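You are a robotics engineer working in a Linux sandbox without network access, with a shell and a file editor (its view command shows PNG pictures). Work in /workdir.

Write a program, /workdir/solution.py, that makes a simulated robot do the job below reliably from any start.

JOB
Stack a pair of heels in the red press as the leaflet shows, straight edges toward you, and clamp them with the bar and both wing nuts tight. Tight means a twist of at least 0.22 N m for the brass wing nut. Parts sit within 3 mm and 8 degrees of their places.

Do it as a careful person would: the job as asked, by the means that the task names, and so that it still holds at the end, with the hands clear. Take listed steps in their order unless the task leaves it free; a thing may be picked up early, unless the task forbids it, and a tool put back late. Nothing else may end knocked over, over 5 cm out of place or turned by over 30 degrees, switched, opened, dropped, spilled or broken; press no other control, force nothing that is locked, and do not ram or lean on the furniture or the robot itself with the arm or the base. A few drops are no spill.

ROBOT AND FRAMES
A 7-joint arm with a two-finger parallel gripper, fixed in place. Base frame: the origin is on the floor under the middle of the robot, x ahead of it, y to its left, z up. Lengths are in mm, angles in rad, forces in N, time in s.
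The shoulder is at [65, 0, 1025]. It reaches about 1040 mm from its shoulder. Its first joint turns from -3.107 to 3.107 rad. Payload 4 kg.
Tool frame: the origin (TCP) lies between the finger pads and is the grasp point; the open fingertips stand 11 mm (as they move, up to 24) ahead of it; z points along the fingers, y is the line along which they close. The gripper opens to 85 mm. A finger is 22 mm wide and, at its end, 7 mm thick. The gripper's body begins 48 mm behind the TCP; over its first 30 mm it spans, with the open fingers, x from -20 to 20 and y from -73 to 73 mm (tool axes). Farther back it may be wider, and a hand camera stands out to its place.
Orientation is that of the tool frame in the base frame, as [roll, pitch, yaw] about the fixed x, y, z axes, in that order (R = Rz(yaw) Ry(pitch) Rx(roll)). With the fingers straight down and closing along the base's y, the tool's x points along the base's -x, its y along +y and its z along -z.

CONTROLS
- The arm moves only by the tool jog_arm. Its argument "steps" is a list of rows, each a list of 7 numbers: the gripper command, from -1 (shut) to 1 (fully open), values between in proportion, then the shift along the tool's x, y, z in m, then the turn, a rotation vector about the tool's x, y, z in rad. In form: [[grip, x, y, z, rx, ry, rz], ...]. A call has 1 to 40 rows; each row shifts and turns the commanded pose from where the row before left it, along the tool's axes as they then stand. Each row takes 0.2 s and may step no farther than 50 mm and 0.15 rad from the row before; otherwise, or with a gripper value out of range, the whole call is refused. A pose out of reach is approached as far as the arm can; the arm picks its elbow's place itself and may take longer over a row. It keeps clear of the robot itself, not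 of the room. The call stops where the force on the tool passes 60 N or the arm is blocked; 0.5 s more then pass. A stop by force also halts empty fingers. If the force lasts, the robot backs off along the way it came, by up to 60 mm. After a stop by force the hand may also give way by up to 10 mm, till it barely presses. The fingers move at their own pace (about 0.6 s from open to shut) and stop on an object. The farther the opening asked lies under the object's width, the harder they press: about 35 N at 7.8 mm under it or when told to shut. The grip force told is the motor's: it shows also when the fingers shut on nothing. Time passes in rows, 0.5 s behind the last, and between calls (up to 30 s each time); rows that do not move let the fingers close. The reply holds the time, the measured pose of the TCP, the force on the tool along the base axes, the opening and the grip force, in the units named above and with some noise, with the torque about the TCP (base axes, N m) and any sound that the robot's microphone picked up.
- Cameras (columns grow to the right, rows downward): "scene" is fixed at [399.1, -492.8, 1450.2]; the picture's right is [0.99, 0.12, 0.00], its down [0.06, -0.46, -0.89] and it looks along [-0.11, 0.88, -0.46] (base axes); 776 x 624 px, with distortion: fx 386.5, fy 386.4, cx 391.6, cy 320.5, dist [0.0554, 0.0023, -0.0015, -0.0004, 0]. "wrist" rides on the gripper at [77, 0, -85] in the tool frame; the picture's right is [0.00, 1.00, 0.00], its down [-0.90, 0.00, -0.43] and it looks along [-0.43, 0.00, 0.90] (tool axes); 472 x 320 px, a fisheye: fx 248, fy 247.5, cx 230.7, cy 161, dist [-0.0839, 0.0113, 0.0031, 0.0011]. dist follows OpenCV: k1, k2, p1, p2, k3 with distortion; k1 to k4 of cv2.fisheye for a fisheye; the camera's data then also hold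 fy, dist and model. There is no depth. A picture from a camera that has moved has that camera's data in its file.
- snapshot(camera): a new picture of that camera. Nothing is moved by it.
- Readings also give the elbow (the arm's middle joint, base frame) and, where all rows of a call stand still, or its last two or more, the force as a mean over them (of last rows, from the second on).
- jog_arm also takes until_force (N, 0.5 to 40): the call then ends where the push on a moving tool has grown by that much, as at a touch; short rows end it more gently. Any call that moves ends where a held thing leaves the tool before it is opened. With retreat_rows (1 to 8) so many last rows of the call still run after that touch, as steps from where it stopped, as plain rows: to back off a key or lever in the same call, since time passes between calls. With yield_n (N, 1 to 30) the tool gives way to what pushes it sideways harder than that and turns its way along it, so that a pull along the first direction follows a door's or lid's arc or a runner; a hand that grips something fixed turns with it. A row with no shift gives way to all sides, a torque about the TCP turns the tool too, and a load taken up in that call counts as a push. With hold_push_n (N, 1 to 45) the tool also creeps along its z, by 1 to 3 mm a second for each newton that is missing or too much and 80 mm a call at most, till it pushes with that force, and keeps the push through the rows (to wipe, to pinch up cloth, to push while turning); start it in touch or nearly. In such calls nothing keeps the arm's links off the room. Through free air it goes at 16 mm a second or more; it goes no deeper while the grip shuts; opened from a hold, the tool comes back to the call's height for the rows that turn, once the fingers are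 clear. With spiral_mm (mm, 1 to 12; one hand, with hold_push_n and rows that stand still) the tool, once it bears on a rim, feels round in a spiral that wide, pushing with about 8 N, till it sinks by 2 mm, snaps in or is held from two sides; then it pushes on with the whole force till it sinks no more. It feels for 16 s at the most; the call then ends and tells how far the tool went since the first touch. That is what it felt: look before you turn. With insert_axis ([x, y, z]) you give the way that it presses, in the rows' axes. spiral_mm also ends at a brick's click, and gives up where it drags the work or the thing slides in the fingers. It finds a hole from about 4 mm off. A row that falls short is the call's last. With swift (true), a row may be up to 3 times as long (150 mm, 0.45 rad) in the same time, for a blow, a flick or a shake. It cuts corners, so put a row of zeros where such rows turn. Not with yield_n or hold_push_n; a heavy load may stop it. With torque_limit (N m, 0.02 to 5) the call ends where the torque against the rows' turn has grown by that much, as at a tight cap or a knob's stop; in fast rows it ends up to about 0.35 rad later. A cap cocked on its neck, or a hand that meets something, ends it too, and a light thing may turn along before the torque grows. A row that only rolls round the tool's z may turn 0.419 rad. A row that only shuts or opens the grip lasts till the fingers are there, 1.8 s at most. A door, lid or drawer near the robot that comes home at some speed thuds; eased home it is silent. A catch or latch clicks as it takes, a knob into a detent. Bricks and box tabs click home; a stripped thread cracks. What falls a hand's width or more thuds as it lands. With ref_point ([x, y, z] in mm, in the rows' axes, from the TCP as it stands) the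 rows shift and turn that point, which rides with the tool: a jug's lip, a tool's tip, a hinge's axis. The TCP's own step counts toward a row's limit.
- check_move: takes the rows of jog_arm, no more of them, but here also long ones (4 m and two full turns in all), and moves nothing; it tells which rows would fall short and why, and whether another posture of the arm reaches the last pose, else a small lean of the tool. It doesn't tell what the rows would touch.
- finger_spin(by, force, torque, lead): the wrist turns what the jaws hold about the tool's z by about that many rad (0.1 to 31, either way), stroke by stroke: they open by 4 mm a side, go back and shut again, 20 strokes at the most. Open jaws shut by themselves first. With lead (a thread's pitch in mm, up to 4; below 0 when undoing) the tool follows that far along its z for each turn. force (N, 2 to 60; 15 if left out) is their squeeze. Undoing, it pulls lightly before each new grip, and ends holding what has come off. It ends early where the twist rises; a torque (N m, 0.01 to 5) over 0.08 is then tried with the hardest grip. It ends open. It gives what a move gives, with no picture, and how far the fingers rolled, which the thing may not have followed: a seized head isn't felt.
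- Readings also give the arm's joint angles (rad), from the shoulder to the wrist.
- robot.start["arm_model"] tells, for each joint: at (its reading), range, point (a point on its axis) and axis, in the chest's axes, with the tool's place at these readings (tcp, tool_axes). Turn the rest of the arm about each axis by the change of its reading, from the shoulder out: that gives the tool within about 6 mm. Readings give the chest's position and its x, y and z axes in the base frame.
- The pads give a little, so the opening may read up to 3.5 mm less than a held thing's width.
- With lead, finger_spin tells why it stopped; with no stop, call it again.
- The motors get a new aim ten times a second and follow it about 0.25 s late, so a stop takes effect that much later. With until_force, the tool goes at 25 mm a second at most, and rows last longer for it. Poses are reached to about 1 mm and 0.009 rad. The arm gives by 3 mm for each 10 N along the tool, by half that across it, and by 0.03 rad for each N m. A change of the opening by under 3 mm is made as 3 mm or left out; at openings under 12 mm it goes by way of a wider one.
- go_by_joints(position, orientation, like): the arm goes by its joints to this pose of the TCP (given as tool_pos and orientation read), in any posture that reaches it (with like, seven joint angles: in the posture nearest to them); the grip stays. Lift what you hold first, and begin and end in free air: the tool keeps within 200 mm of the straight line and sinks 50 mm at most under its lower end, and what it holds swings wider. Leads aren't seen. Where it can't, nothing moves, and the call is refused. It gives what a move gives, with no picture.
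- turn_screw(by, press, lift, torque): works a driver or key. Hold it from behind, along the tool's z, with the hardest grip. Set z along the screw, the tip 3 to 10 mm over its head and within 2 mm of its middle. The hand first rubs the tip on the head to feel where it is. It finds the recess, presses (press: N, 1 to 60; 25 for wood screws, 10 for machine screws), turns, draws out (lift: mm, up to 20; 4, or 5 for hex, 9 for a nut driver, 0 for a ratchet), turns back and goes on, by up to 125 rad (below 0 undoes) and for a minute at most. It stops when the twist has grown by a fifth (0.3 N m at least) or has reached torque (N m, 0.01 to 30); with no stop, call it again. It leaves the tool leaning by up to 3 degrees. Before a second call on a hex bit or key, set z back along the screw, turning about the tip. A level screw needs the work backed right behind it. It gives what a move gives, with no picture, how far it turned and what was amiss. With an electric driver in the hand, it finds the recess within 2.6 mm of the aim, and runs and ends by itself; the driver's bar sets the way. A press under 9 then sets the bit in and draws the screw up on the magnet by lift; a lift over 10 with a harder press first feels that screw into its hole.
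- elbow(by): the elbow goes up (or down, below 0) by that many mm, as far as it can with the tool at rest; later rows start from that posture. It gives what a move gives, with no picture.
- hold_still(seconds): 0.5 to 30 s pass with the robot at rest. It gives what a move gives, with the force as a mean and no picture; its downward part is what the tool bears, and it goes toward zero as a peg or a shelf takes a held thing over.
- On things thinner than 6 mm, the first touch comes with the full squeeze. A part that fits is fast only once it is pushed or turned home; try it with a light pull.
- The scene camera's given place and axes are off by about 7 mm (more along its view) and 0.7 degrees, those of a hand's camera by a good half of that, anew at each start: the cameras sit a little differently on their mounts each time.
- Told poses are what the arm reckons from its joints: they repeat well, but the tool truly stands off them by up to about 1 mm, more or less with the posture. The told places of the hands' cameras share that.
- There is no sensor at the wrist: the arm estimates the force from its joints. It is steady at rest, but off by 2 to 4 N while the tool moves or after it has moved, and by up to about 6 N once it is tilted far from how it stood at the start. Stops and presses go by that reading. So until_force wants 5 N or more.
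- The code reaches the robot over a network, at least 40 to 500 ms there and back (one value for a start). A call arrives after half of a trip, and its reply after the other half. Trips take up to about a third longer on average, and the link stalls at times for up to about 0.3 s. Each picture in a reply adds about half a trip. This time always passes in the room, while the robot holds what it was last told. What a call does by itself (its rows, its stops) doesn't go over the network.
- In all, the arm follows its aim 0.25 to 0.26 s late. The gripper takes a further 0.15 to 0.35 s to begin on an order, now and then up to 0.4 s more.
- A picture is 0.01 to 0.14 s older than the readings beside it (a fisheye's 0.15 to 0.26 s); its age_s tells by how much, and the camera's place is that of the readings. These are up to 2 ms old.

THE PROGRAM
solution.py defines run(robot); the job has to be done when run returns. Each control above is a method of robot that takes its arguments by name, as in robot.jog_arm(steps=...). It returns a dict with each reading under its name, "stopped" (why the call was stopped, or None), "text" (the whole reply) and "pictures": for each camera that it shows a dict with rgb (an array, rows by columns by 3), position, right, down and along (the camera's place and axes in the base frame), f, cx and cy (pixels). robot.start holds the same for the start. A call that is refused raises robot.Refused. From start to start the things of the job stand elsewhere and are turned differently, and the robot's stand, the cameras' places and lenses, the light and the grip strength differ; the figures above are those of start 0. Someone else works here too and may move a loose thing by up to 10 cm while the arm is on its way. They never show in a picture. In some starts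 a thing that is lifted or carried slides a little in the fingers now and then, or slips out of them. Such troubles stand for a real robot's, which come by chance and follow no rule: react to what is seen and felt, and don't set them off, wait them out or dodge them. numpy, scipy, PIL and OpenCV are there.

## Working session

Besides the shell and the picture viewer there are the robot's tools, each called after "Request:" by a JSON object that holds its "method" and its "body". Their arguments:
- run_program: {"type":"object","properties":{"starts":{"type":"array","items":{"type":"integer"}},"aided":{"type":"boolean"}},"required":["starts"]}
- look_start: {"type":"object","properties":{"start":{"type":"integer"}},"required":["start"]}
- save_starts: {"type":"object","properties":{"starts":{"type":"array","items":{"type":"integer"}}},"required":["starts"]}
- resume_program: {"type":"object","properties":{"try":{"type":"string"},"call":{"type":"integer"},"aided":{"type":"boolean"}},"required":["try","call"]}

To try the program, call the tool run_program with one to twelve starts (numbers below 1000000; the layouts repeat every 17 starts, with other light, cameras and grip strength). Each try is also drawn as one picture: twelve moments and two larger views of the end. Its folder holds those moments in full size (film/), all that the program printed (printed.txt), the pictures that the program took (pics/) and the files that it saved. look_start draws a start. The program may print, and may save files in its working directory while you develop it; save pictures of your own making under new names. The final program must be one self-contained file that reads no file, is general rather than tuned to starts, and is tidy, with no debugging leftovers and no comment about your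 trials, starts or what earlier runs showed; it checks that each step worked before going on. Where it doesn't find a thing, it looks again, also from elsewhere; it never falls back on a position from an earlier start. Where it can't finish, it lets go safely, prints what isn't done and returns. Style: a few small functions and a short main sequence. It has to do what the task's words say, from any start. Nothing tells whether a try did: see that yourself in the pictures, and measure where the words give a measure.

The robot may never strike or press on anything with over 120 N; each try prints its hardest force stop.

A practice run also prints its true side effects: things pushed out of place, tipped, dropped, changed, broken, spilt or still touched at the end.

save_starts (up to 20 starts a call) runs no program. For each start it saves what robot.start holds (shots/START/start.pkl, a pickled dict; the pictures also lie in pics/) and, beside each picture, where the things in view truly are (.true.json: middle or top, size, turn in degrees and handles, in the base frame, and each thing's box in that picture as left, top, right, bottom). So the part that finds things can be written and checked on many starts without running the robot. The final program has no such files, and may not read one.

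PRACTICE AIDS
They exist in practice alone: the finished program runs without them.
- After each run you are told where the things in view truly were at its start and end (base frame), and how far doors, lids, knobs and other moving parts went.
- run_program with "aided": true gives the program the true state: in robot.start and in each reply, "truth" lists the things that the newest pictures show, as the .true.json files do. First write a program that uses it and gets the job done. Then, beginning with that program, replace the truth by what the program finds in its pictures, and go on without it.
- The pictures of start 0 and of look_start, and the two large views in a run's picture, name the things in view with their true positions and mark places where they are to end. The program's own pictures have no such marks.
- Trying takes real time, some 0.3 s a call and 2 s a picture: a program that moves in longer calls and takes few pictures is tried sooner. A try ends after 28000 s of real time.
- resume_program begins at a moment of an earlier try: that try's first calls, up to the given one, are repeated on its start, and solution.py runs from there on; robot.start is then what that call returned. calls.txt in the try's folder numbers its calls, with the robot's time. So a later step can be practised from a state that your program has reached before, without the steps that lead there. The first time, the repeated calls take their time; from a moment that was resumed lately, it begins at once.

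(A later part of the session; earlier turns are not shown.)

```bash
cd /workdir/dev && cat src/d_hand.py src/e_press.py src/f_bench.py
```

```text
# ---------------------------------------------------------------- the arm

SHOULDER = np.array([60.0, 0, 1025])
UPPER_ARM, FOREARM, WRIST = 421.0, 314.0, 310.0
CAMERA = np.array([76.6, 0, -85])


def fingertip(gap):
    """How far the fingertips stand ahead of the TCP."""
    return np.interp(gap, [0, 21, 38, 51, 60, 70, 85], [24.2, 24.4, 22.8, 20.9, 18.9, 16.2, 11.1])


def hand_points(gap):
    """Points on the fingers, the gripper's body and the camera, in the tool frame."""
    tip, side = fingertip(gap), gap / 2
    fingers = [(tip, 11, side), (tip, 11, side + 7), (tip - 18, 11, side + 10), (tip - 40, 14, side + 26),
               (-48, 20, max(side + 31, 62)), (-78, 20, 66)]
    points = [(x * wide, y * out, z) for z, wide, out in fingers for x in np.linspace(-1, 1, 5) for y in (-1, 1)]
    return np.vstack([points, prism(circle(0, 0, 40), -78, -140), prism(circle(0, 0, 50), -160, -WRIST),
                      prism(box(22, 28), 8, -25) + CAMERA])


def bearing(T):
    return np.arctan2(T[1, 3] - SHOULDER[1], T[0, 3] - SHOULDER[0])


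def posture(T):
    """The joint angles that give a pose with the elbow straight up."""
    x, y, z = carry(T, [0, 0, -WRIST]) - SHOULDER
    bend = np.arccos(np.clip((x * x + y * y + z * z - UPPER_ARM ** 2 - FOREARM ** 2)
                             / (2 * UPPER_ARM * FOREARM), -1, 1))
    rise = np.arctan2(np.hypot(x, y), z) - np.arctan2(FOREARM * np.sin(bend), UPPER_ARM + FOREARM * np.cos(bend))
    R = (inv(pose(ry=rise + bend, rz=np.arctan2(y, x))) @ T)[:3, :3]
    return np.array([np.arctan2(y, x), rise, 0, bend, -np.arctan2(R[1, 2], R[0, 2]),
                     np.arccos(np.clip(R[2, 2], -1, 1)), -np.arctan2(-R[2, 1], R[2, 0])])


def in_reach(T, spare=0.0):
    """Whether the arm reaches a pose, with so many rad to spare in its joints."""
    joints = posture(T)
    return 0.45 + spare < joints[3] < 2.42 - spare and joints[5] < 1.95 and abs(joints[6]) < 2.7 - spare


def looking_at(point, distance, yaw, lean=0.0):
    """The tool pose that has a point in the open upper part of the hand camera's picture."""
    T = downward(yaw, lean)
    T[:3, 3] = point - carry(T, CAMERA + distance * np.array([-0.2, 0, 0.98]))
    return T


def between(start, goal, turn, pace):
    """Evenly spaced poses up to a goal, turning about the vertical by `turn`."""
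    tilts = [Rotation.from_matrix((pose(rz=-heading(T)) @ T)[:3, :3]) for T in (start, goal)]
    tilt, shift = (tilts[0].inv() * tilts[1]).as_rotvec(), (goal - start)[:3, 3]
    count = int(max(np.linalg.norm(shift) / pace, (abs(turn) + np.linalg.norm(tilt)) / 0.14)) + 1
    poses = []
    for s in np.arange(1, count + 1) / count:
        T = pose(*start[:3, 3] + s * shift, rz=heading(start) + s * turn)
        T[:3, :3] = T[:3, :3] @ (tilts[0] * Rotation.from_rotvec(s * tilt)).as_matrix()
        poses.append(T)
    return poses


class Hand:
    """The robot's tool. `aim` is the commanded pose and `pose` the measured one.

    `load` is the part that it holds, posed in the tool frame, and `taken_at` where it took it.
    """

    def __init__(self, robot):
        self.robot, self.mount, self.load, self.taken_at = robot, np.eye(4), None, None
        self.read(robot.start)
        self.opening = min(self.gap, 85.0)
        self.offset = robot.start["pictures"]["wrist"]["position"] - carry(self.pose, CAMERA)

    def read(self, reply):
        self.reply, self.gap = reply, reply["finger_gap"]
        self.aim = self.pose = pose(*reply["tool_pos"], *reply["orientation"])

    def look(self):
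        self.follow([self.aim] * 2)
        return View(self.robot.snapshot(camera="wrist")["pictures"]["wrist"], self.offset, self.mount)

    def path(self, goals, pace):
        """Poses from the aim through goals, turning the way round that the last joint allows."""
        poses = [self.aim]
        for goal in goals:
            turn = wrap(heading(goal) - heading(poses[-1]))
            leg = between(poses[-1], goal, turn, pace)
            last_joint = np.unwrap([self.reply["joint angles"][6]] + [posture(T)[6] for T in poses + leg])
            if abs(last_joint[-1]) > PI and abs(turn) > 0.3:
                leg = between(poses[-1], goal, turn - 2 * PI * np.sign(turn), pace)
            poses += leg + [goal]
        return poses[1:-1]

    def rows(self, poses):
        steps = [inv(A) @ B for A, B in zip([self.aim, *poses], poses)]
        return [np.r_[self.opening / 42.5 - 1, S[:3, 3] / 1000,
                      Rotation.from_matrix(S[:3, :3]).as_rotvec()].tolist() for S in steps]

    def follow(self, poses, **options):
        """Runs through poses; tells why the arm stopped short, if it did."""
        for i in range(0, len(poses), 40):
            part = poses[i:i + 40]
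            self.read(self.robot.jog_arm(steps=self.rows(part), **options))
            if self.reply["stopped"]:
                return self.reply["stopped"]
            if np.linalg.norm((self.pose - part[-1])[:3, 3]) < 6:
                self.aim = part[-1]
        return None

    def go(self, *goals, pace=40):
        stopped = self.follow(self.path(goals, pace))
        if stopped or np.linalg.norm((self.pose - goals[-1])[:3, 3]) > 6:
            raise Trouble(f"the arm did not get there ({stopped or 'out of reach'})")

    def feel(self, goal, force=6, pace=2):
        """Moves gently toward a goal; true if it touched something on the way."""
        return bool(self.follow(self.path([goal], pace), until_force=force))

    def grip(self, opening):
        self.opening = float(np.clip(opening, 0, 85))
        self.follow([self.aim])

    def unwind(self, goal):
        """Goes to a pose high over the bench and brings the elbow back up."""
        try:
            self.read(self.robot.go_by_joints(
                position=goal[:3, 3].tolist(), like=posture(goal).tolist(),
                orientation=Rotation.from_matrix(goal[:3, :3]).as_euler("xyz").tolist()))
        except self.robot.Refused:
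            pass
        self.go(goal)

# ---------------------------------------------------------------- finding the press

def stencil(outline, step, margin):
    """A kernel that gives the mean inside an outline less the mean of a band around it."""
    size = int((np.hypot(*outline.T).max() + margin) / step) + 2
    inside = np.zeros((2 * size + 1,) * 2, np.uint8)
    cv2.fillPoly(inside, [np.round((outline / step + size) * 16).astype(np.int32)], 1, shift=4)
    band = (ndimage.distance_transform_edt(1 - inside) * step <= margin) & (inside == 0)
    return (inside / inside.sum() - band / band.sum()).astype(np.float32)


def spots(likeness, outline, points, margin, turns, least):
    """Where an outline fits a map of likeness: (score, pose) pairs, the best first."""
    step = np.linalg.norm(points[0, 1] - points[0, 0])
    scores = np.array([cv2.filter2D(likeness.astype(np.float32), -1,
                                    stencil(outline @ pose(rz=turn)[:2, :2].T, step, margin),
                                    borderType=cv2.BORDER_CONSTANT) for turn in turns])
    best, zero = scores.max(0), np.arctan2(*(points[0, 1] - points[0, 0])[1::-1])
    peaks = np.argwhere((best == ndimage.maximum_filter(best, int(30 / step))) & (best > least))
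    found = [(best[i, j], pose(*points[i, j], rz=zero + turns[scores[:, i, j].argmax()])) for i, j in peaks]
    return sorted(found, key=lambda spot: -spot[0])


def red_plates(view, heights):
    """Red rectangles of the plate's size in a picture, turned to face the robot."""
    found = []
    for z in heights:
        rgb, seen, points = view.flatten(pose(400, 0, z), (600, 900), 6)
        red, green, blue = np.moveaxis(np.log(rgb + 4), -1, 0)
        likeness = np.clip((red - green - 1.5 * abs(green - blue) - 0.15) / 0.25, 0, 1) * seen
        found += spots(likeness, box(125, 50), points, 20, np.arange(0, PI, PI / 36), 0.35)
    found = [T for _, T in sorted(found, key=lambda spot: -spot[0])]
    return [T @ pose(rz=PI * (np.cos(heading(T) + PI / 2 - bearing(T)) < 0)) for T in found]


def see_press(view, guesses):
    """The pose of the empty press, if one of the guesses holds."""
    for guess in guesses:
        T, _ = refine(view, PLATE_EDGES, guess, [10, 10, 15, 0, 0, 0.1], (9, 6, 3))
        for turn in (0, PI):
            press, share = refine(view, EMPTY_PRESS, T @ pose(rz=turn), [3, 3, 5, 0, 0, 0.03])
            if share > 0.65:
                return press
    return None


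def find_press(hand):
    """Looks from above at whatever might be the press, and then all round."""
    pictures = hand.robot.start["pictures"]
    level = 750.0     # a first guess of a workbench's height
    leads = [T[:3, 3] for name in ("scene", "wrist")
             for T in red_plates(View(pictures[name]), [level])[:2]]
    leads += [SHOULDER + [520 * np.cos(a), 520 * np.sin(a), level - SHOULDER[2]] for a in (0.7, 0, -0.7, 1.4)]
    for lead in leads:
        goal = looking_at([*lead[:2], level], 400, bearing(pose(*lead)) + PI, 0.2)
        if in_reach(goal):
            hand.unwind(goal)
            view = hand.look()
            press = see_press(view, red_plates(view, level + np.arange(-80, 81, 20))[:4])
            if press is not None:
                return press
    raise Trouble("the red press was not found")


def fit_mount(sightings, press):
    """The correction of the hand camera, and the press's pose, that agree best with all pictures."""
    doubt = np.array([4, 4, 6, 0.007, 0.007, 0.007, 30, 30, 30, 0.1])

    def errors(scaled):
        x = scaled * doubt
        for view, _ in sightings:
            view.pose = view.told @ pose(*x[:6])
        T = press @ pose(*x[6:9], rz=x[9])
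        return np.concatenate([3 * scaled, *(misfit(view, T, *found) for view, found in sightings)])

    x = least_squares(errors, np.zeros(10)).x * doubt
    return pose(*x[:6]), press @ pose(*x[6:9], rz=x[9])


def calibrate(hand, press):
    """Looks at the press from all sides to learn how the hand camera sits; gives the press's pose."""
    sightings = []
    for x, distance, turn, lean in ((0, 330, 0, 0.3), (-70, 210, 0, 0.45), (70, 210, 0, 0), (40, 190, -1.2, 0),
                                    (0, 210, -2.3, 0), (0, 230, -1.2, 0.4), (0, 230, 1.2, 0.4),
                                    (0, 210, 2.3, 0), (-40, 190, 1.2, 0)):
        goal = looking_at(carry(press, [x, 0, 0]), distance, bearing(press) + PI + turn, lean)
        if in_reach(goal):
            hand.go(goal)
            view = hand.look()
            seen = see_press(view, [press])
            if seen is not None:
                found = match(view, EMPTY_PRESS, seen, 1.5)
                sightings.append((view, [values[abs(misfit(view, seen, *found)) < 0.8] for values in found]))
                hand.mount, press = fit_mount(sightings, press)
    if len(sightings) < 4:
        raise Trouble("the press is not seen well enough")
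    return press


# ---------------------------------------------------------------- what lies on the bench

@dataclass(eq=False)
class Part:
    kind: str
    pose: np.ndarray

    @property
    def corners(self):
        return carry(self.pose, MODELS[self.kind].body)

    @property
    def on_its_side(self):
        return self.pose[2, 2] < 0.7

    @property
    def place(self):
        """The frame that it rests on."""
        if self.kind != "nut":
            return self.pose
        middle = carry(self.pose, [0, 0, 10 * self.on_its_side])
        return pose(*middle[:2], self.corners[:, 2].min(), rz=np.arctan2(self.pose[1, 0], self.pose[0, 0]))


def likenesses(rgb, grey):
    """For each name of COLOURS, how likely each cell is to show it."""
    red, green, blue = np.moveaxis(np.log((rgb + 4) / (grey + 4)), -1, 0)
    tones = np.dstack([(red + green + blue) / 3, red - green, green - blue])
    doubt = np.array([np.sum(((tones - colour) / [0.2, 0.12, 0.12]) ** 2, -1) for colour in COLOURS.values()])
    odds = np.exp(doubt.min(0) - doubt)
    return dict(zip(COLOURS, odds / odds.sum(0)))


def best_fit(view, kind, guesses, slack, **options):
    T, share = max((refine(view, MODELS[kind].edges, guess, slack(guess), **options) for guess in guesses),
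                   key=lambda found: found[1])
    return Part(kind, T), share


def resting(guess):
    """How far the pose of a part that rests on the bench may be off."""
    return [4, 0.2, 4, 0.01, 0.15, 0.1] if guess[2, 2] < 0.7 else [4, 4, 0.2, 0, 0, 0.15]


def askew(guess):
    return [5, 5, 6, 0.2, 0.2, 0.15]


def lying_at(place):
    """A nut on its side lies level or has rolled onto one of its wings."""
    return [place @ LYING @ pose(rz=roll) for roll in (0, -0.37, 0.37)]


def guesses_at(kind, spot):
    """The poses that a part may have whose outline shows at a spot."""
    under = spot @ pose(z=-LIFT)
    if kind == "bar":
        return [under @ pose(x) for x in range(-24, 25, 8)]
    places = [under @ pose(rz=turn) for turn in (0, 0.3, -0.3, PI)]
    return [T for place in places for T in (place @ pose(y=2), *lying_at(place))] if kind == "nut" else places


def fit_fallen(view, kind, spot):
    """The fit of a part that may lie on or lean against something."""
    ray = (view.pose - spot)[:3, 3]
    tilts = [(0, 0)] if kind == "nut" else [(0, 0), (0.45, 0), (-0.45, 0), (0, 0.45), (0, -0.45)]
    rough = [refine(view, MODELS[kind].edges, guess, askew(guess), (7, 3))
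             for height, (rx, ry) in product((0, 12, 30, 52), tilts)
             for guess in guesses_at(kind, pose(*ray * height / ray[2]) @ spot @ pose(rx=rx, ry=ry))]
    rough = [T for T, _ in sorted(rough, key=lambda found: -found[1]) if T[2, 3] > spot[2, 3] - 2 * LIFT]
    return best_fit(view, kind, rough[:8] or [spot], askew)


def sight(view, kind, likeness, points, fallen):
    """The parts of a kind that a picture shows."""
    turns = np.arange(0, PI, PI / 45) if kind == "bar" else np.arange(0, 2 * PI, PI / 12)
    for _, spot in spots(likeness, MODELS[kind].outline, points, 8, turns, 0.25 if kind == "nut" else 0.35)[:4]:
        part, share = best_fit(view, kind, guesses_at(kind, spot), resting)
        if fallen and share < 0.85:
            other, agreed = fit_fallen(view, kind, spot)
            part, share = (other, agreed) if agreed > share + 0.1 else (part, share)
        if share > 0.6:
            yield part


def distance(points, corners):
    """About how far the nearest of some points lies outside a convex body."""
    faces = ConvexHull(corners).equations
    return (points @ faces[:, :3].T + faces[:, 3]).max(1).min()


class Bench:
    """The press and what lies or stands round it.

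    `frame` is the press frame, let down to the bench. Parts of the `fallen` kinds may lie anywhere and anyhow.
    """
    MIDDLE, HALF, CELL = (-40, 0), (400, 230), 2.5

    def __init__(self, press):
        self.press, self.frame = press, raised(press, -PLATE)
        self.loose, self.placed, self.fallen = [], [], set()
        self.columns = self.MIDDLE[0] + np.arange(-self.HALF[0], self.HALF[0] + 1, self.CELL)
        self.leaflet_foot = np.full(len(self.columns), 1e3)

    def local(self, T):
        return (inv(self.frame) @ T)[:3, 3]

    def bears(self, part):
        """Whether a part lies flat on the bench."""
        return self.local(part.place)[2] < 3 and part.place[2, 2] > 0.998

    def add(self, part):
        """Enters a part that was seen, in the stead of what was thought to lie there."""
        if not any(old.kind == part.kind and apart(old.pose, part.pose) < 6 for old in self.placed):
            self.loose = [old for old in self.loose
                          if apart(old.pose, part.pose) > (60 if old.kind == part.kind == "bar" else 22)] + [part]

    def see(self, view):
        """Brings the loose parts and the leaflets' feet up to date with a picture."""
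        rgb, seen, points = view.flatten(self.frame @ pose(*self.MIDDLE, LIFT), self.HALF, self.CELL)
        x, y, _ = np.moveaxis(carry(inv(self.frame), points), -1, 0)
        ray = view.pose[:3, 3] - points
        seen &= ray[..., 2] > 0.62 * np.linalg.norm(ray, axis=-1)
        bare = seen & ((abs(x) > 124) | (abs(y) > 49))
        maps = likenesses(rgb, np.median(rgb[bare & (abs(y) < 170)], 0))
        for kind in MODELS:
            fallen = kind in self.fallen
            for part in sight(view, kind, maps[kind] * (seen if fallen else bare), points, fallen):
                self.add(part)
        white = (maps["bar"] > 0.6) & bare & (y > 100)
        paper = ndimage.binary_opening(ndimage.binary_closing(white, np.ones((5, 5))), np.ones((4, 12)))
        for part in self.loose:
            paper &= np.any(abs(carry(inv(part.pose), points)[..., :2]) > [125, 28], -1) | (part.kind != "bar")
        self.leaflet_foot = np.minimum(self.leaflet_foot, np.where(paper, y, 1e3).min(0))

    def room(self, points, but=None):
        """How far some points stay from everything on the bench."""
        bodies = [carry(self.press, body) for body in PRESS_BODIES]
        bodies += [part.corners for part in self.loose + self.placed if part is not but]
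        x, y, z = carry(inv(self.frame), points).T[..., None]
        leaflets = np.maximum(abs(x - self.columns) - 5, self.leaflet_foot + 0.33 * z - y - 5).min()
        near = [body for body in bodies if np.all((body.min(0) - 30 < points) & (points < body.max(0) + 30), 1).any()]
        return min([30 if z.min() > -2.5 else 0, leaflets] + [distance(points, body) for body in near])


def travel(hand, bench, goal):
    """Up, across and down to a pose, turning only with the fingers down and well clear of the leaflets."""
    def high(T):
        return raised(T, max(0, 125 - bench.local(T)[2]))

    def turning_place(T):
        x, y, z = bench.local(T)
        places = [pose(*carry(bench.frame, [x * s, min(y, 50) * s, z])) @ downward(heading(T))
                  for s in (1, 0.8, 0.6, 0.4, 0.2)]
        return next(filter(in_reach, places), places[-1])

    start, end = high(hand.aim), high(goal)
    ways = [start, end, goal]
    if abs(wrap(heading(start) - heading(end))) > 0.2:
        ways[1:1] = turning_place(start), turning_place(end)
    hand.go(*(T for T, last in zip(ways, [hand.aim] + ways) if T is goal or not np.allclose(T, last)))


def survey(hand, bench):
    """Looks over the whole bench from above, afresh."""
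    bench.loose, hand.opening = [], 85
    for x, y in ((-190, -90), (-190, 100), (170, 100), (170, -90)):
        goal = looking_at(carry(bench.frame, [x, y, 0]), 360, heading(bench.frame) - PI / 2, 0.2)
        home = looking_at(bench.frame[:3, 3], 360, heading(bench.frame) - PI / 2, 0.2)
        goal = next(T for T in [*between(home, goal, 0, 15)[::-1], home] if in_reach(T) or T is home)
        travel(hand, bench, goal)
        bench.see(hand.look())


def withdraw(hand, bench):
    """Goes high over the press, with the elbow up."""
    home = looking_at(carry(bench.frame, [0, -40, 0]), 330, bearing(bench.frame) + PI, 0.2)
    travel(hand, bench, home)
    hand.unwind(home)
```

```bash
cd /workdir/dev && cat src/g_handle.py src/h_nuts.py src/i_main.py dbg.py
```

```text
# ---------------------------------------------------------------- taking and putting down

@dataclass
class Grasp:
    """A way to hold a part. The pads meet it round `at`, in the frame that the part rests on."""
    at: tuple
    yaw: float
    width: float
    lean: float = 0.0
    height: float = 1.0      # of the fingers' lowest corner
    play: float = 10.0       # how much wider the jaws come down
    follow: float = 0.0      # the share of a lying nut's roll that the hand takes on

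    def tool(self, part, up=0.0):
        T = pose(ry=-self.follow * part.pose[2, 0]) @ downward(self.yaw, self.lean)
        T[:2, 3] = self.at - carry(T, [-np.clip(14 * self.lean, -7, 7), 0, fingertip(self.width) - 4])[:2]
        T[2, 3] = self.height + up - carry(T, hand_points(self.width))[:, 2].min()
        return part.place @ T


BY_WING_TIPS = Grasp((0, -7), PI / 2, 38, height=-0.5, play=7, follow=0.55)
BY_HUB = Grasp((0, 0), 0, 2 * HUB, height=2.5)


def square_grasp(kind, yaw):
    """The grasp with which a lift or the bar goes into the press."""
    if kind == "bar":
        return Grasp((-9 * np.cos(yaw), 0), yaw, 34, height=2)
    return Grasp((0, (LAYERS[kind] - 25) / 2), yaw, LAYERS[kind] + 29)


def wanted_grasps(part, side):
    """The grasps that get a part on its way to one side of the press."""
    if part.kind == "nut":
        return [BY_WING_TIPS] if part.on_its_side else [BY_HUB, replace(BY_HUB, yaw=PI)]
    yaws = (0, PI) if part.kind == "bar" else [PI * (side > 0)]
    return [replace(square_grasp(part.kind, yaw), play=play) for play in (10, 6) for yaw in yaws]


def any_grasps(part):
    """All the grasps that will do to move a part, the surest first."""
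    if part.kind == "bar":
        grasps = [Grasp((0, 0), 0, 34, height=2)]
    elif part.kind == "nut" and part.on_its_side:
        grasps = [replace(BY_WING_TIPS, at=(0, -4.5)), Grasp((0, 0), 0, 20)]
    elif part.kind == "nut":
        grasps = [BY_HUB, Grasp((0, 0), PI / 2, 38, height=6)]
    else:
        radius = LAYERS[part.kind]
        corner = np.hypot(0.936 * radius, 29)
        grasps = [square_grasp(part.kind, 0), Grasp((0, -2), PI / 2, 2 * radius)]
        for side in (-1, 1):
            way = np.array([side * 0.936 * radius, -29]) / corner
            grasps += [Grasp([0, 2] + way * (corner - radius) / 2, np.arctan2(way[0], -way[1]), corner + radius)]
    return [replace(grasp, yaw=grasp.yaw + turn, lean=lean, play=play)
            for lean, play, grasp, turn in product((0, 0.3, -0.3, 0.55, 0.8, 1.0), (10, 5), grasps, (0, PI))]


def workable(bench, grasp, part, but, spare=0.0):
    """Whether the arm reaches a grasp and the hand finds room there."""
    T = grasp.tool(part)
    points = [carry(grasp.tool(part, up), hand_points(grasp.width + grasp.play)) for up in (0, 12)]
    return in_reach(T, spare) and in_reach(raised(T, 110), spare) and bench.room(np.vstack(points), but) > 1.5


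def look_again(hand, bench, part):
    """Fits a part anew from close by; false if it is not there."""
    guesses = lying_at(part.place) if part.on_its_side else [part.pose]
    seen, share = best_fit(hand.look(), part.kind, guesses, resting if bench.bears(part) else askew)
    note("near", part.kind, share, six(inv(part.pose) @ seen.pose))
    part.pose = seen.pose
    return share > 0.45


def close_in(hand, bench, part, grasp):
    """Comes down over a part, looking at it on the way; false if things no longer lie as planned."""
    hand.opening = grasp.width + grasp.play
    travel(hand, bench, raised(grasp.tool(part), 105))
    bench.loose.remove(part)
    bench.see(hand.look())
    same = [seen for seen in bench.loose if seen.kind == part.kind and apart(seen.place, part.place) < 20
            and seen.on_its_side == part.on_its_side]
    if not same:
        note("not there", part.kind)
        return False
    turn = wrap(heading(same[0].place) - heading(part.place))
    either_way = part.kind in ("bar", "nut") and not part.on_its_side
    part.pose = same[0].pose @ pose(rz=PI * (either_way and abs(turn) > PI / 2))
    bench.loose[bench.loose.index(same[0])] = part
    if not workable(bench, grasp, part, part):
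        note("not workable", part.kind, six(inv(bench.frame) @ part.pose))
        return False
    travel(hand, bench, raised(grasp.tool(part), 105))
    hand.go(grasp.tool(part, 30))
    return look_again(hand, bench, part)


def take(hand, bench, part, grasp):
    """Picks a part up; false if it has to be planned anew."""
    if not close_in(hand, bench, part, grasp):
        return False
    goal, roll = grasp.tool(part), part.pose[2, 0]
    hand.go(grasp.tool(part, 20))
    touched = hand.feel(grasp.tool(part, -14 * bench.bears(part)), pace=3)
    level = carry(inv(part.place) @ hand.pose, hand_points(hand.gap))[:, 2].min() + 0.3 if touched else 0.0
    if level > 4:
        raise Trouble(f"the fingers did not come down beside the {part.kind} part")
    hand.go(grasp.tool(part, level))
    if grasp.follow and not (look_again(hand, bench, part) and abs(part.pose[2, 0] - roll) < 0.17):
        note("rolled on")
        return False
    hand.grip(0)
    note("took", part.kind, "level", level, "gap", hand.gap, grasp.width, "at", six(inv(bench.frame) @ part.pose).round(), hand.reply["t"])
    bench.loose.remove(part)
    if abs(hand.gap - grasp.width) > 4.5:
        hand.grip(grasp.width + grasp.play)
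        raise Trouble(f"the {part.kind} part is not in the fingers")
    hand.load, hand.taken_at = Part(part.kind, inv(hand.pose) @ raised(part.pose, level)), hand.pose
    hand.load.pose[1, 3] = (inv(goal) @ part.pose)[1, 3]
    return True


def let_go(hand, by=12):
    """Opens the jaws by so much and rises; gives the part as it was left."""
    part = Part(hand.load.kind, hand.pose @ hand.load.pose)
    hand.load = None
    hand.grip(hand.gap + by)
    hand.go(raised(hand.aim, 45))
    return part


def put_down(hand, bench, goal):
    travel(hand, bench, raised(goal, 25))
    hand.feel(raised(goal, -8), pace=3)
    bench.loose.append(let_go(hand))


def free_places(bench, near):
    """Places on the bench, the nearest to a pose first."""
    xs, ys = np.arange(-240, 241, 30), np.arange(-170, 111, 35)
    return sorted((bench.frame @ pose(x, y) for x, y in product(xs, ys)), key=lambda place: apart(place, near))


def shift(hand, bench, part, wanted):
    """Moves a part to where the wanted grasp can be had; false if it cannot be taken."""
    here = part.place
    for grasp in (grasp for grasp in any_grasps(part) if workable(bench, grasp, part, part)):
        for place, turn in product(free_places(bench, here), sorted(np.arange(-PI, PI, PI / 6), key=abs)):
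            moved = Part(part.kind, pose(*place[:3, 3], rz=heading(here) + turn) @ inv(here) @ part.pose)
            if (all(workable(bench, replace(g, play=25), moved, part, 0.3) for g in (grasp, wanted))
                    and bench.room(moved.corners, part) > 25):
                note("shift", part.kind, "yaw", grasp.yaw, "w", grasp.width, "lean", grasp.lean, bench.local(here)[:2], bench.local(place)[:2], turn)
                if take(hand, bench, part, grasp):
                    put_down(hand, bench, moved.place @ inv(part.place) @ hand.taken_at)
                return True
    return False


def nudge(hand, bench, part):
    """Pushes a part that cannot be taken out into the open with the shut fingers; false if there is no way."""
    middle, ways = np.r_[part.corners.mean(0)[:2], max(part.corners[:, 2].min(), bench.frame[2, 3])], []
    for yaw, turn, up in product(np.arange(0, 2 * PI, PI / 8), (PI / 2, -PI / 2, 0, PI), (2, 14)):
        way = np.array([np.cos(yaw), np.sin(yaw), 0])
        behind = middle + way * (((part.corners - middle) @ way).min() - 14)
        start, end = (pose(*behind + way * s + [0, 0, up + fingertip(0)]) @ downward(yaw + turn) for s in (0, 55))
        fingers = np.vstack([carry(pose(*way * s) @ start, hand_points(0)) for s in range(0, 56, 11)])
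        swept = np.vstack([part.corners + way * s + [0, 0, 4] for s in range(9, 46, 9)])
        if (middle[2] + up < part.corners[:, 2].max() - 3 and in_reach(start) and in_reach(end)
                and np.all(abs(bench.local(end)[:2] - [0, -25]) < [300, 150])
                and bench.room(fingers, part) > 1.5 and bench.room(swept, part) > -2):
            ways.append((bench.room(part.corners + way * 45 + [0, 0, 4], part) - up, start, end))
    if not ways:
        return False
    _, start, end = max(ways, key=lambda way: way[0])
    note("nudge", part.kind, six(inv(bench.frame) @ part.pose), six(inv(bench.frame) @ start), bench.local(end))
    hand.opening = 0
    travel(hand, bench, raised(start, 25))
    if not hand.feel(start, pace=3):
        hand.feel(end, force=10, pace=4)
    survey(hand, bench)
    return True


def fetch(hand, bench, kind, side):
    """Takes a part of a kind with a wanted grasp, moving it first if need be. Fallen parts go first."""
    bench.fallen &= {kind}
    for _ in range(10):
        parts = sorted((part for part in bench.loose if part.kind == kind),
                       key=lambda part: (bench.bears(part), part.on_its_side, apart(part.pose, bench.frame)))
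        parts = [part for part in parts if not bench.bears(part)] or parts
        plan = next(((part, grasp) for part in parts for grasp in wanted_grasps(part, side)
                     if bench.bears(part) and workable(bench, grasp, part, part)), None)
        if plan and take(hand, bench, *plan):
            return
        if not (plan or any(shift(hand, bench, part, wanted_grasps(part, side)[0]) for part in parts)
                or any(nudge(hand, bench, part) for part in parts)):
            break
    raise Trouble(f"no {kind} part was found that can be taken")


# ---------------------------------------------------------------- into the press

def see_plate(view, bench, side):
    """The press's pose by one end of its plate."""
    edges = PLATE_EDGES.where(side * PLATE_EDGES.points[:, 0] > 20)
    press, share = refine(view, edges, bench.press, [2, 2, 1, 0.002, 0.002, 0.005])
    if share < 0.4:
        raise Trouble("the press is not seen well")
    return press


def line_up(hand, bench, seat, height):
    """Brings the load right over its seat (press frame) by looking at both; gives the seat's pose."""
    load, as_taken = hand.load, hand.load.pose
    target, lag = bench.press @ seat, np.zeros(2)
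    travel(hand, bench, raised(target, height + 25 - seat[2, 3]) @ inv(as_taken))
    for clearance in (14, 4, 4, 4, 4):
        goal = pose(*lag) @ raised(target, height + clearance - seat[2, 3]) @ inv(load.pose)
        hand.go(raised(goal, 4), goal)
        view, lag = hand.look(), (goal - hand.pose)[:2, 3]
        target = see_plate(view, bench, np.sign(bench.local(view.pose)[0])) @ seat
        T, share = refine(view, MODELS[load.kind].edges, hand.pose @ as_taken, [3, 1, 0.7, 0.02, 0.05, 0.05], (6, 3, 1.5))
        off = inv(target) @ T
        note(" line_up", share, "slip", six(inv(hand.pose @ as_taken) @ T), "off", six(off), "lag", lag)
        if share < 0.45:
            raise Trouble(f"the {load.kind} part is not seen well in the fingers")
        load.pose = inv(hand.pose) @ T
        if clearance < 5 and np.hypot(*off[:2, 3]) < 0.6 and abs(heading(off)) < 0.015:
            break
    return target


def turned_to(hand, seat, side):
    """A seat, half a turn round if need be, in which the load has the camera standing out to one side."""
    return seat @ pose(rz=PI * round(heading(downward(PI * (side > 0)) @ hand.load.pose) / PI))


def fell_home(bench, kind, seat, above):
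    """Whether a part that left the fingers has landed on its seat."""
    for part in bench.loose:
        off = inv(bench.press @ seat) @ part.pose
        if part.kind == kind and np.hypot(*off[:2, 3]) < 2.5 and -5 < off[2, 3] < above and off[2, 2] > 0.99:
            if kind == "nut" or abs(off[0, 1]) < 0.08 and (kind == "bar" or off[0, 0] > 0):
                bench.loose.remove(part)
                bench.placed.append(part)
                return True
    return False


def stack(hand, bench, kind, side):
    """Slides a lift down its two pins, or the bar down the studs."""
    seat, top = pose(side * HEEL_X, 0, [*LAYERS, "bar"].index(kind) * LIFT), PIN_TOP
    if kind == "bar":
        seat[0, 3], top = 0, STUD_TOP
    if fell_home(bench, kind, seat, 3):
        return
    fetch(hand, bench, kind, side)
    for _ in range(2):
        target = line_up(hand, bench, turned_to(hand, seat, side), top)
        hand.feel(raised(hand.aim, seat[2, 3] - top - 12), force=10)
        off = inv(target) @ hand.pose @ hand.load.pose
        note("down", kind, side, six(off), hand.reply["wrist_force"], hand.reply["t"])
        if abs(off[2, 3]) < 3:
            bench.placed.append(let_go(hand))
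            return
    raise Trouble(f"the {kind} part did not slide down to its seat")


# ---------------------------------------------------------------- the wing nuts

BAR_TOP, PITCH = len(LAYERS) * LIFT + BAR, 1.25
TIGHT = 0.7        # N m as read: the 0.22 asked for, with a margin for the reading's error
TIP_UP = 1.2        # the hand's lean when it sets a nut on its foot


def stand_up(hand, bench):
    """Tips the hand over and sets a nut, held by its wing tips, on its foot."""
    for place, yaw in product(free_places(bench, bench.frame @ pose(y=-140)), (0, PI)):
        T = downward(heading(bench.frame) + yaw, TIP_UP)
        T[:3, 3] = place[:3, 3] - (T @ hand.load.pose)[:3, 3] + [0, 0, 3]
        if (in_reach(T) and in_reach(raised(T, 110)) and abs(posture(T)[4]) < 1.8
                and bench.room(carry(T, hand_points(60))) > 20):
            break
    else:
        raise Trouble("there is no room to stand a nut up")
    over = raised(T, 125 - bench.local(T)[2])
    level = pose(*over[:3, 3]) @ downward(heading(T))
    travel(hand, bench, level)
    hand.go(over, raised(T, 15))
    hand.feel(raised(T, -10), force=5)
    note("stand", bench.local(place)[:2], yaw, six(inv(place) @ hand.pose @ hand.load.pose), hand.reply["t"])
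    foot = (hand.pose @ hand.load.pose)[:2, 3]
    bench.loose.append(Part("nut", pose(*foot, place[2, 3], rz=heading(let_go(hand, 18).place))))
    hand.go(over, level)


def wind(hand, axis, by, step, **options):
    """Turns the hand clockwise about an upright axis; tells why it stopped short, if it did."""
    count, axis = int(abs(by) / step) + 1, pose(*axis[:3, 3])
    return hand.follow([axis @ pose(rz=-by * (i + 1) / count) @ inv(axis) @ hand.aim for i in range(count)], **options)


def start_nut(hand, bench, side):
    """Sets a nut on a stud, turns it under a light push and pulls to see that the thread has caught."""
    seat = pose(side * STUD_X, 0, BAR_TOP)
    if fell_home(bench, "nut", seat, 12):
        return
    for _ in range(4):
        fetch(hand, bench, "nut", side)
        if not Part("nut", hand.pose @ hand.load.pose).on_its_side:
            break
        stand_up(hand, bench)
    else:
        raise Trouble("no nut stays on its foot")
    for wind_back in (False, True, True):
        stud = line_up(hand, bench, turned_to(hand, seat, side), STUD_TOP)
        if wind_back:
            wind(hand, stud, hand.reply["joint angles"][6] - 2.3, 0.14)
        hand.feel(raised(hand.aim, -14), pace=1)
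        note("touch", six(inv(stud) @ hand.pose @ hand.load.pose), hand.reply["joint angles"])
        stopped = wind(hand, stud, np.clip(hand.reply["joint angles"][6] + 2.6, 0.5, 2), 0.14, hold_push_n=6, torque_limit=0.6)
        note("wound", six(inv(stud) @ hand.pose @ hand.load.pose), hand.reply["joint angles"], hand.reply["torque"], stopped)
        height = hand.pose[2, 3]
        if hand.feel(raised(hand.aim, 10), force=12, pace=1) and hand.pose[2, 3] < height + 2.5:
            note("caught", six(inv(stud) @ hand.pose @ hand.load.pose), hand.reply["wrist_force"], hand.reply["t"])
            bench.placed.append(let_go(hand, 30))
            return
    raise Trouble("the nut's thread did not catch")


def over_stud(press, side, yaw, up=0.0):
    """The tool pose in which the pads lie round the hub of a nut on a stud."""
    return pose(*carry(press, [side * STUD_X, 0, BAR_TOP + 3 + fingertip(2 * HUB) + up])) @ downward(yaw)


def see_nut(hand, bench, side):
    """Looks at a stud; gives the press's pose and that of the nut in the press frame."""
    hand.opening = 60
    travel(hand, bench, over_stud(bench.press, side, heading(bench.press) + PI * (side > 0), 35))
    view = hand.look()
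    press = see_plate(view, bench, side)
    T, share = max((refine(view, MODELS["nut"].edges, press @ pose(side * STUD_X, 0, z, rz=turn), [0.3, 0.3, 3, 0, 0, 0.2])
                    for z in (BAR_TOP + 1, BAR_TOP + 5) for turn in np.arange(0, PI, PI / 10)), key=lambda fit: fit[1])
    note("nut", side, share, six(inv(press) @ T), hand.reply["t"])
    if share < 0.5:
        raise Trouble("no nut is seen on the stud")
    return press, inv(press) @ T


def turn_nut(hand, press, side, nut, by, stride, **options):
    """Turns a nut by its hub and wings, feeling the twist after each stride; true once it is tight."""
    yaw = min(heading(press @ nut) + np.array([0, PI]), key=lambda yaw: abs(posture(over_stud(press, side, yaw))[6]))
    hand.opening = 48
    hand.go(over_stud(press, side, yaw, 30))
    if hand.feel(over_stud(press, side, yaw), force=12, pace=5):
        raise Trouble("the fingers did not come down beside the nut")
    hand.grip(0)
    twist = 0.0
    while by > 0.05 and twist < TIGHT:
        if posture(hand.aim)[6] < 0.2 - PI / 2:
            hand.grip(48)
            hand.go(over_stud(press, side, heading(hand.pose)))
            wind(hand, hand.aim, -PI, 0.41)
            hand.grip(0)
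        if not 12 < hand.gap < 24:
            raise Trouble("the nut is not between the fingers")
        turn = min(by, stride, posture(hand.aim)[6] + PI / 2)
        stopped = wind(hand, hand.aim, turn, 0.3, **options)
        by, twist = by - turn, hand.reply["torque"][2]
        note(" stroke", by, twist, hand.gap, hand.reply["wrist_force"], (stopped or "")[:40])
    hand.grip(48)
    hand.go(raised(hand.aim, 40))
    return twist >= TIGHT


def run_down(hand, bench, side):
    """Spins a nut down till it all but touches the bar."""
    for _ in range(4):
        press, nut = see_nut(hand, bench, side)
        if nut[2, 3] < BAR_TOP + 0.7:
            return
        by = (nut[2, 3] - BAR_TOP + 0.4) / PITCH * 2 * PI
        if turn_nut(hand, press, side, nut, by, PI, torque_limit=TIGHT) and nut[2, 3] < BAR_TOP + 2:
            return
    raise Trouble("the nut does not run down")


def tighten(hand, bench, side):
    press, nut = see_nut(hand, bench, side)
    if not turn_nut(hand, press, side, nut, 6 * PI, 0.15) or see_nut(hand, bench, side)[1][2, 3] > BAR_TOP + 2:
        raise Trouble("the nut does not come tight on the bar")


# ---------------------------------------------------------------- the job

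def clear_hand(hand, bench):
    """Puts back what is still in the fingers and gets the hand out of the way."""
    if hand.load and hand.gap > 2:
        put_down(hand, bench, hand.taken_at)
    hand.load = None
    hand.grip(max(hand.gap + 10, 48))
    withdraw(hand, bench)


def insist(step, hand, bench, *details):
    """Does a step; after a trouble it frees the hand, looks over the bench anew and tries again."""
    for tries_left in range(4, -1, -1):
        try:
            if abs(hand.reply["joint angles"][2]) > 0.6:
                withdraw(hand, bench)
            return step(hand, bench, *details)
        except Trouble as trouble:
            print(f"{step.__name__} {details}: {trouble}")
            keep(f"trouble{ncalls()}", hand, bench)
            bench.fallen = {details[0] if step is stack else "nut"}
            clear_hand(hand, bench)
            if not tries_left:
                raise
            survey(hand, bench)


SIDES = (-1, 1)
STEPS = ([(stack, kind, side) for kind in LAYERS for side in SIDES] + [(stack, "bar", -1)]
         + [(step, side) for side in SIDES for step in (start_nut, run_down)] + [(tighten, side) for side in SIDES])


def run(robot):
    hand, to_do = Hand(counted(robot)), list(STEPS)
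    try:
        bench = Bench(calibrate(hand, find_press(hand)))
        survey(hand, bench)
        note([(p.kind, *bench.local(p.place)[:2].round().astype(int).tolist()) for p in bench.loose])
        while to_do:
            keep(f"step{len(STEPS) - len(to_do)}", hand, bench)
            insist(to_do[0][0], hand, bench, *to_do[0][1:])
            to_do.pop(0)
        withdraw(hand, bench)
        print("Done: both heels are stacked and clamped.")
    except Trouble as trouble:
        print(f"Stopped, as {trouble}. Not done:", [(step.__name__, *details) for step, *details in to_do])

# ---- development only
import pickle
np.set_printoptions(precision=2,suppress=True,linewidth=170)
def six(T): return np.r_[T[:3,3],np.degrees(Rotation.from_matrix(T[:3,:3]).as_euler('xyz'))]
def rep(n,h):
    r=h.reply; print(n,r['t'],six(h.pose),'F',r['wrist_force'],r['torque'],'gap',r['finger_gap'],r['finger_force'],(r['stopped'] or '')[:70],[l for l in r['text'].split('\n') if 'ound' in l and 'stopped' not in l])
_look=Hand.look; _n=[0]
def _lk(self):
    import sys
    v=_look(self); _n[0]+=1; who=sys._getframe(1).f_code.co_name
    pickle.dump(dict(pic=v.lens,offset=self.offset,mount=self.mount,pose=self.pose,gap=self.gap,t=self.reply['t'],who=who),open(f'v{_n[0]:03d}_{who}.pkl','wb'))
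    return v
Hand.look=_lk
def note(*a): print(*[round(x,2) if isinstance(x,float) else x for x in a],flush=True)
def dump(name,**k): pickle.dump(k,open(name+'.pkl','wb'))
def ncalls():
    return _calls[0]
_calls=[0]
def counted(robot):
    class R:
        def __getattr__(self,k):
            f=getattr(robot,k)
            if k in('start','Refused'): return f
            def g(*a,**kw):
                _calls[0]+=1
                return f(*a,**kw)
            return g
    return R()
def keep(name,hand,bench):
    note('KEEP',name,ncalls(),hand.reply['t'])
    dump('state_'+name,mount=hand.mount,offset=hand.offset,opening=hand.opening,aim=hand.aim,press=bench.press,foot=bench.leaflet_foot,
         loose=[(p.kind,p.pose) for p in bench.loose],placed=[(p.kind,p.pose) for p in bench.placed],calls=ncalls(),load=hand.load and (hand.load.kind,hand.load.pose),taken_at=hand.taken_at,fallen=bench.fallen)
def restore(robot,path):
    d=pickle.load(open('/workdir/runs/'+path+'.pkl','rb'))
    hand=Hand.__new__(Hand); hand.robot=counted(robot); hand.load=Part(*d['load']) if d.get('load') else None; hand.taken_at=d.get('taken_at'); hand.read(robot.start); _calls[0]=d.get('calls',0)
    hand.mount,hand.offset,hand.opening=d['mount'],d['offset'],d['opening']
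    if 'aim' in d: hand.aim=d['aim']
    bench=Bench(d['press']); bench.leaflet_foot=d['foot']
    bench.loose=[Part(*p) for p in d['loose']]; bench.placed=[Part(*p) for p in d['placed']]
    bench.fallen=d.get('fallen',set())
    return hand,bench
```

```bash
cd /workdir/dev && cat t13.py lib.py sheet.py crop.py; ls; ls ../runs | tail -20; nproc
```

```text
from lib import *
import time
run,st,fallen=sys.argv[1:4]
d=pickle.load(open(f'../runs/{run}/state_{st}.pkl','rb')); ims=[]
for n in sys.argv[4:]:
  for f in sorted(glob.glob(f'../runs/{run}/v{n}*.pkl')):
    v=load(f); view=View(v['pic'],v['offset'],v['mount']); b=Bench(d['press']); b.placed=[Part(*p) for p in d['placed']]; b.fallen={fallen.strip('-')} if fallen[-1]!='-' else set(); t=time.time(); b.see(view)
    ps=[p for p in b.loose if p.kind==fallen.strip('-')]
    print(os.path.basename(f)[:-4],round(time.time()-t,1),[(six(inv(b.frame)@p.pose).round(0).astype(int).tolist(),round(float(best_fit(view,p.kind,[p.pose],askew)[1]),2)) for p in ps])
    ims.append(overlay(view,[(MODELS[p.kind].edges,p.pose,(0,255,0)) for p in ps],s=2))
save('/tmp/a.png',grid(ims[:4],2))
import glob, pickle, os, sys
_d=os.path.dirname(os.path.abspath(__file__))
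for _f in sorted(glob.glob(_d+'/src/*.py')): exec(compile(open(_f).read(),_f,'exec'))
from vis import load, save, grid
np.set_printoptions(precision=2,suppress=True,linewidth=170)
def six(T): return np.r_[T[:3,3],np.degrees(Rotation.from_matrix(T[:3,:3]).as_euler('xyz'))]
def overlay(view,items,s=3,box=None):
    im=cv2.resize(view.lens['rgb'],None,fx=s,fy=s,interpolation=cv2.INTER_CUBIC)
    for e,T,col in items:
        for u,v in e.seen(view,T)[1]: cv2.circle(im,(int((u+.5)*s*16-8),int((v+.5)*s*16-8)),14,col,-1,cv2.LINE_AA,4)
    if box: im=im[box[1]*s:box[3]*s,box[0]*s:box[2]*s]
    return im
import json
def views(d,who='*'):
    return [pickle.load(open(f,'rb')) for f in sorted(glob.glob(f'{d}/v*_{who}.pkl'))]
def truth(s):
    return json.load(open(sorted(glob.glob(f'{_d}/../shots/{s%17}/pics/*scene*.true.json'))[0]))
def note(*a): print(*a)
from lib import *
d=sys.argv[1]; fs=[]
for a in sys.argv[2:]: fs+=sorted(glob.glob(f'../runs/{d}/v{a}*.pkl'))
ims=[]
for f in fs:
    im=cv2.resize(load(f)['pic']['rgb'],None,fx=1.5,fy=1.5,interpolation=cv2.INTER_CUBIC)
    cv2.putText(im,os.path.basename(f)[:-4],(5,20),0,.6,(255,255,0),2); ims.append(im)
save('/tmp/a.png',grid(ims,2))
from lib import *
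d=sys.argv[1]; fs=[]
for a in sys.argv[2:]: fs+=sorted(glob.glob(f'../runs/{d}/v{a}*.pkl'))
ims=[]
for f in fs:
    im=cv2.resize(load(f)['pic']['rgb'][160:280,160:305],None,fx=3.4,fy=3.4,interpolation=cv2.INTER_CUBIC)
    im=np.clip(im*1.4,0,255).astype(np.uint8)
    cv2.putText(im,os.path.basename(f)[:-4],(5,20),0,.6,(255,255,0),2); ims.append(im)
save('/tmp/a.png',grid(ims,3))
ba.py
base.py
crop.py
dbg.py
e1.py
e10.py
e11.py
e12.py
e13.py
e14.py
e15.py
e16.py
e17.py
e18.py
e2.py
e3.py
e4.py
e5.py
e6.py
e7.py
e8.py
e9.py
fitlib.py
g1.py
g2.py
g3.py
lib.py
mk.sh
sheet.py
src
t1.py
t10.py
t11.py
t12.py
t13.py
t2.py
t3.py
t4.py
t5.py
t6.py
t7.py
t8.py
t9.py
views14.pkl
vis.py
x14.npy
008_start9
009_start0
010_start0
011_start0
012_start0
013_start0
014_start0
015_start0
016_start0
017_start0
018_start0
019_start0
020_start0
021_start0
022_start0
023_start0
024_start0
025_start0
025_start1
025_start2
2
```

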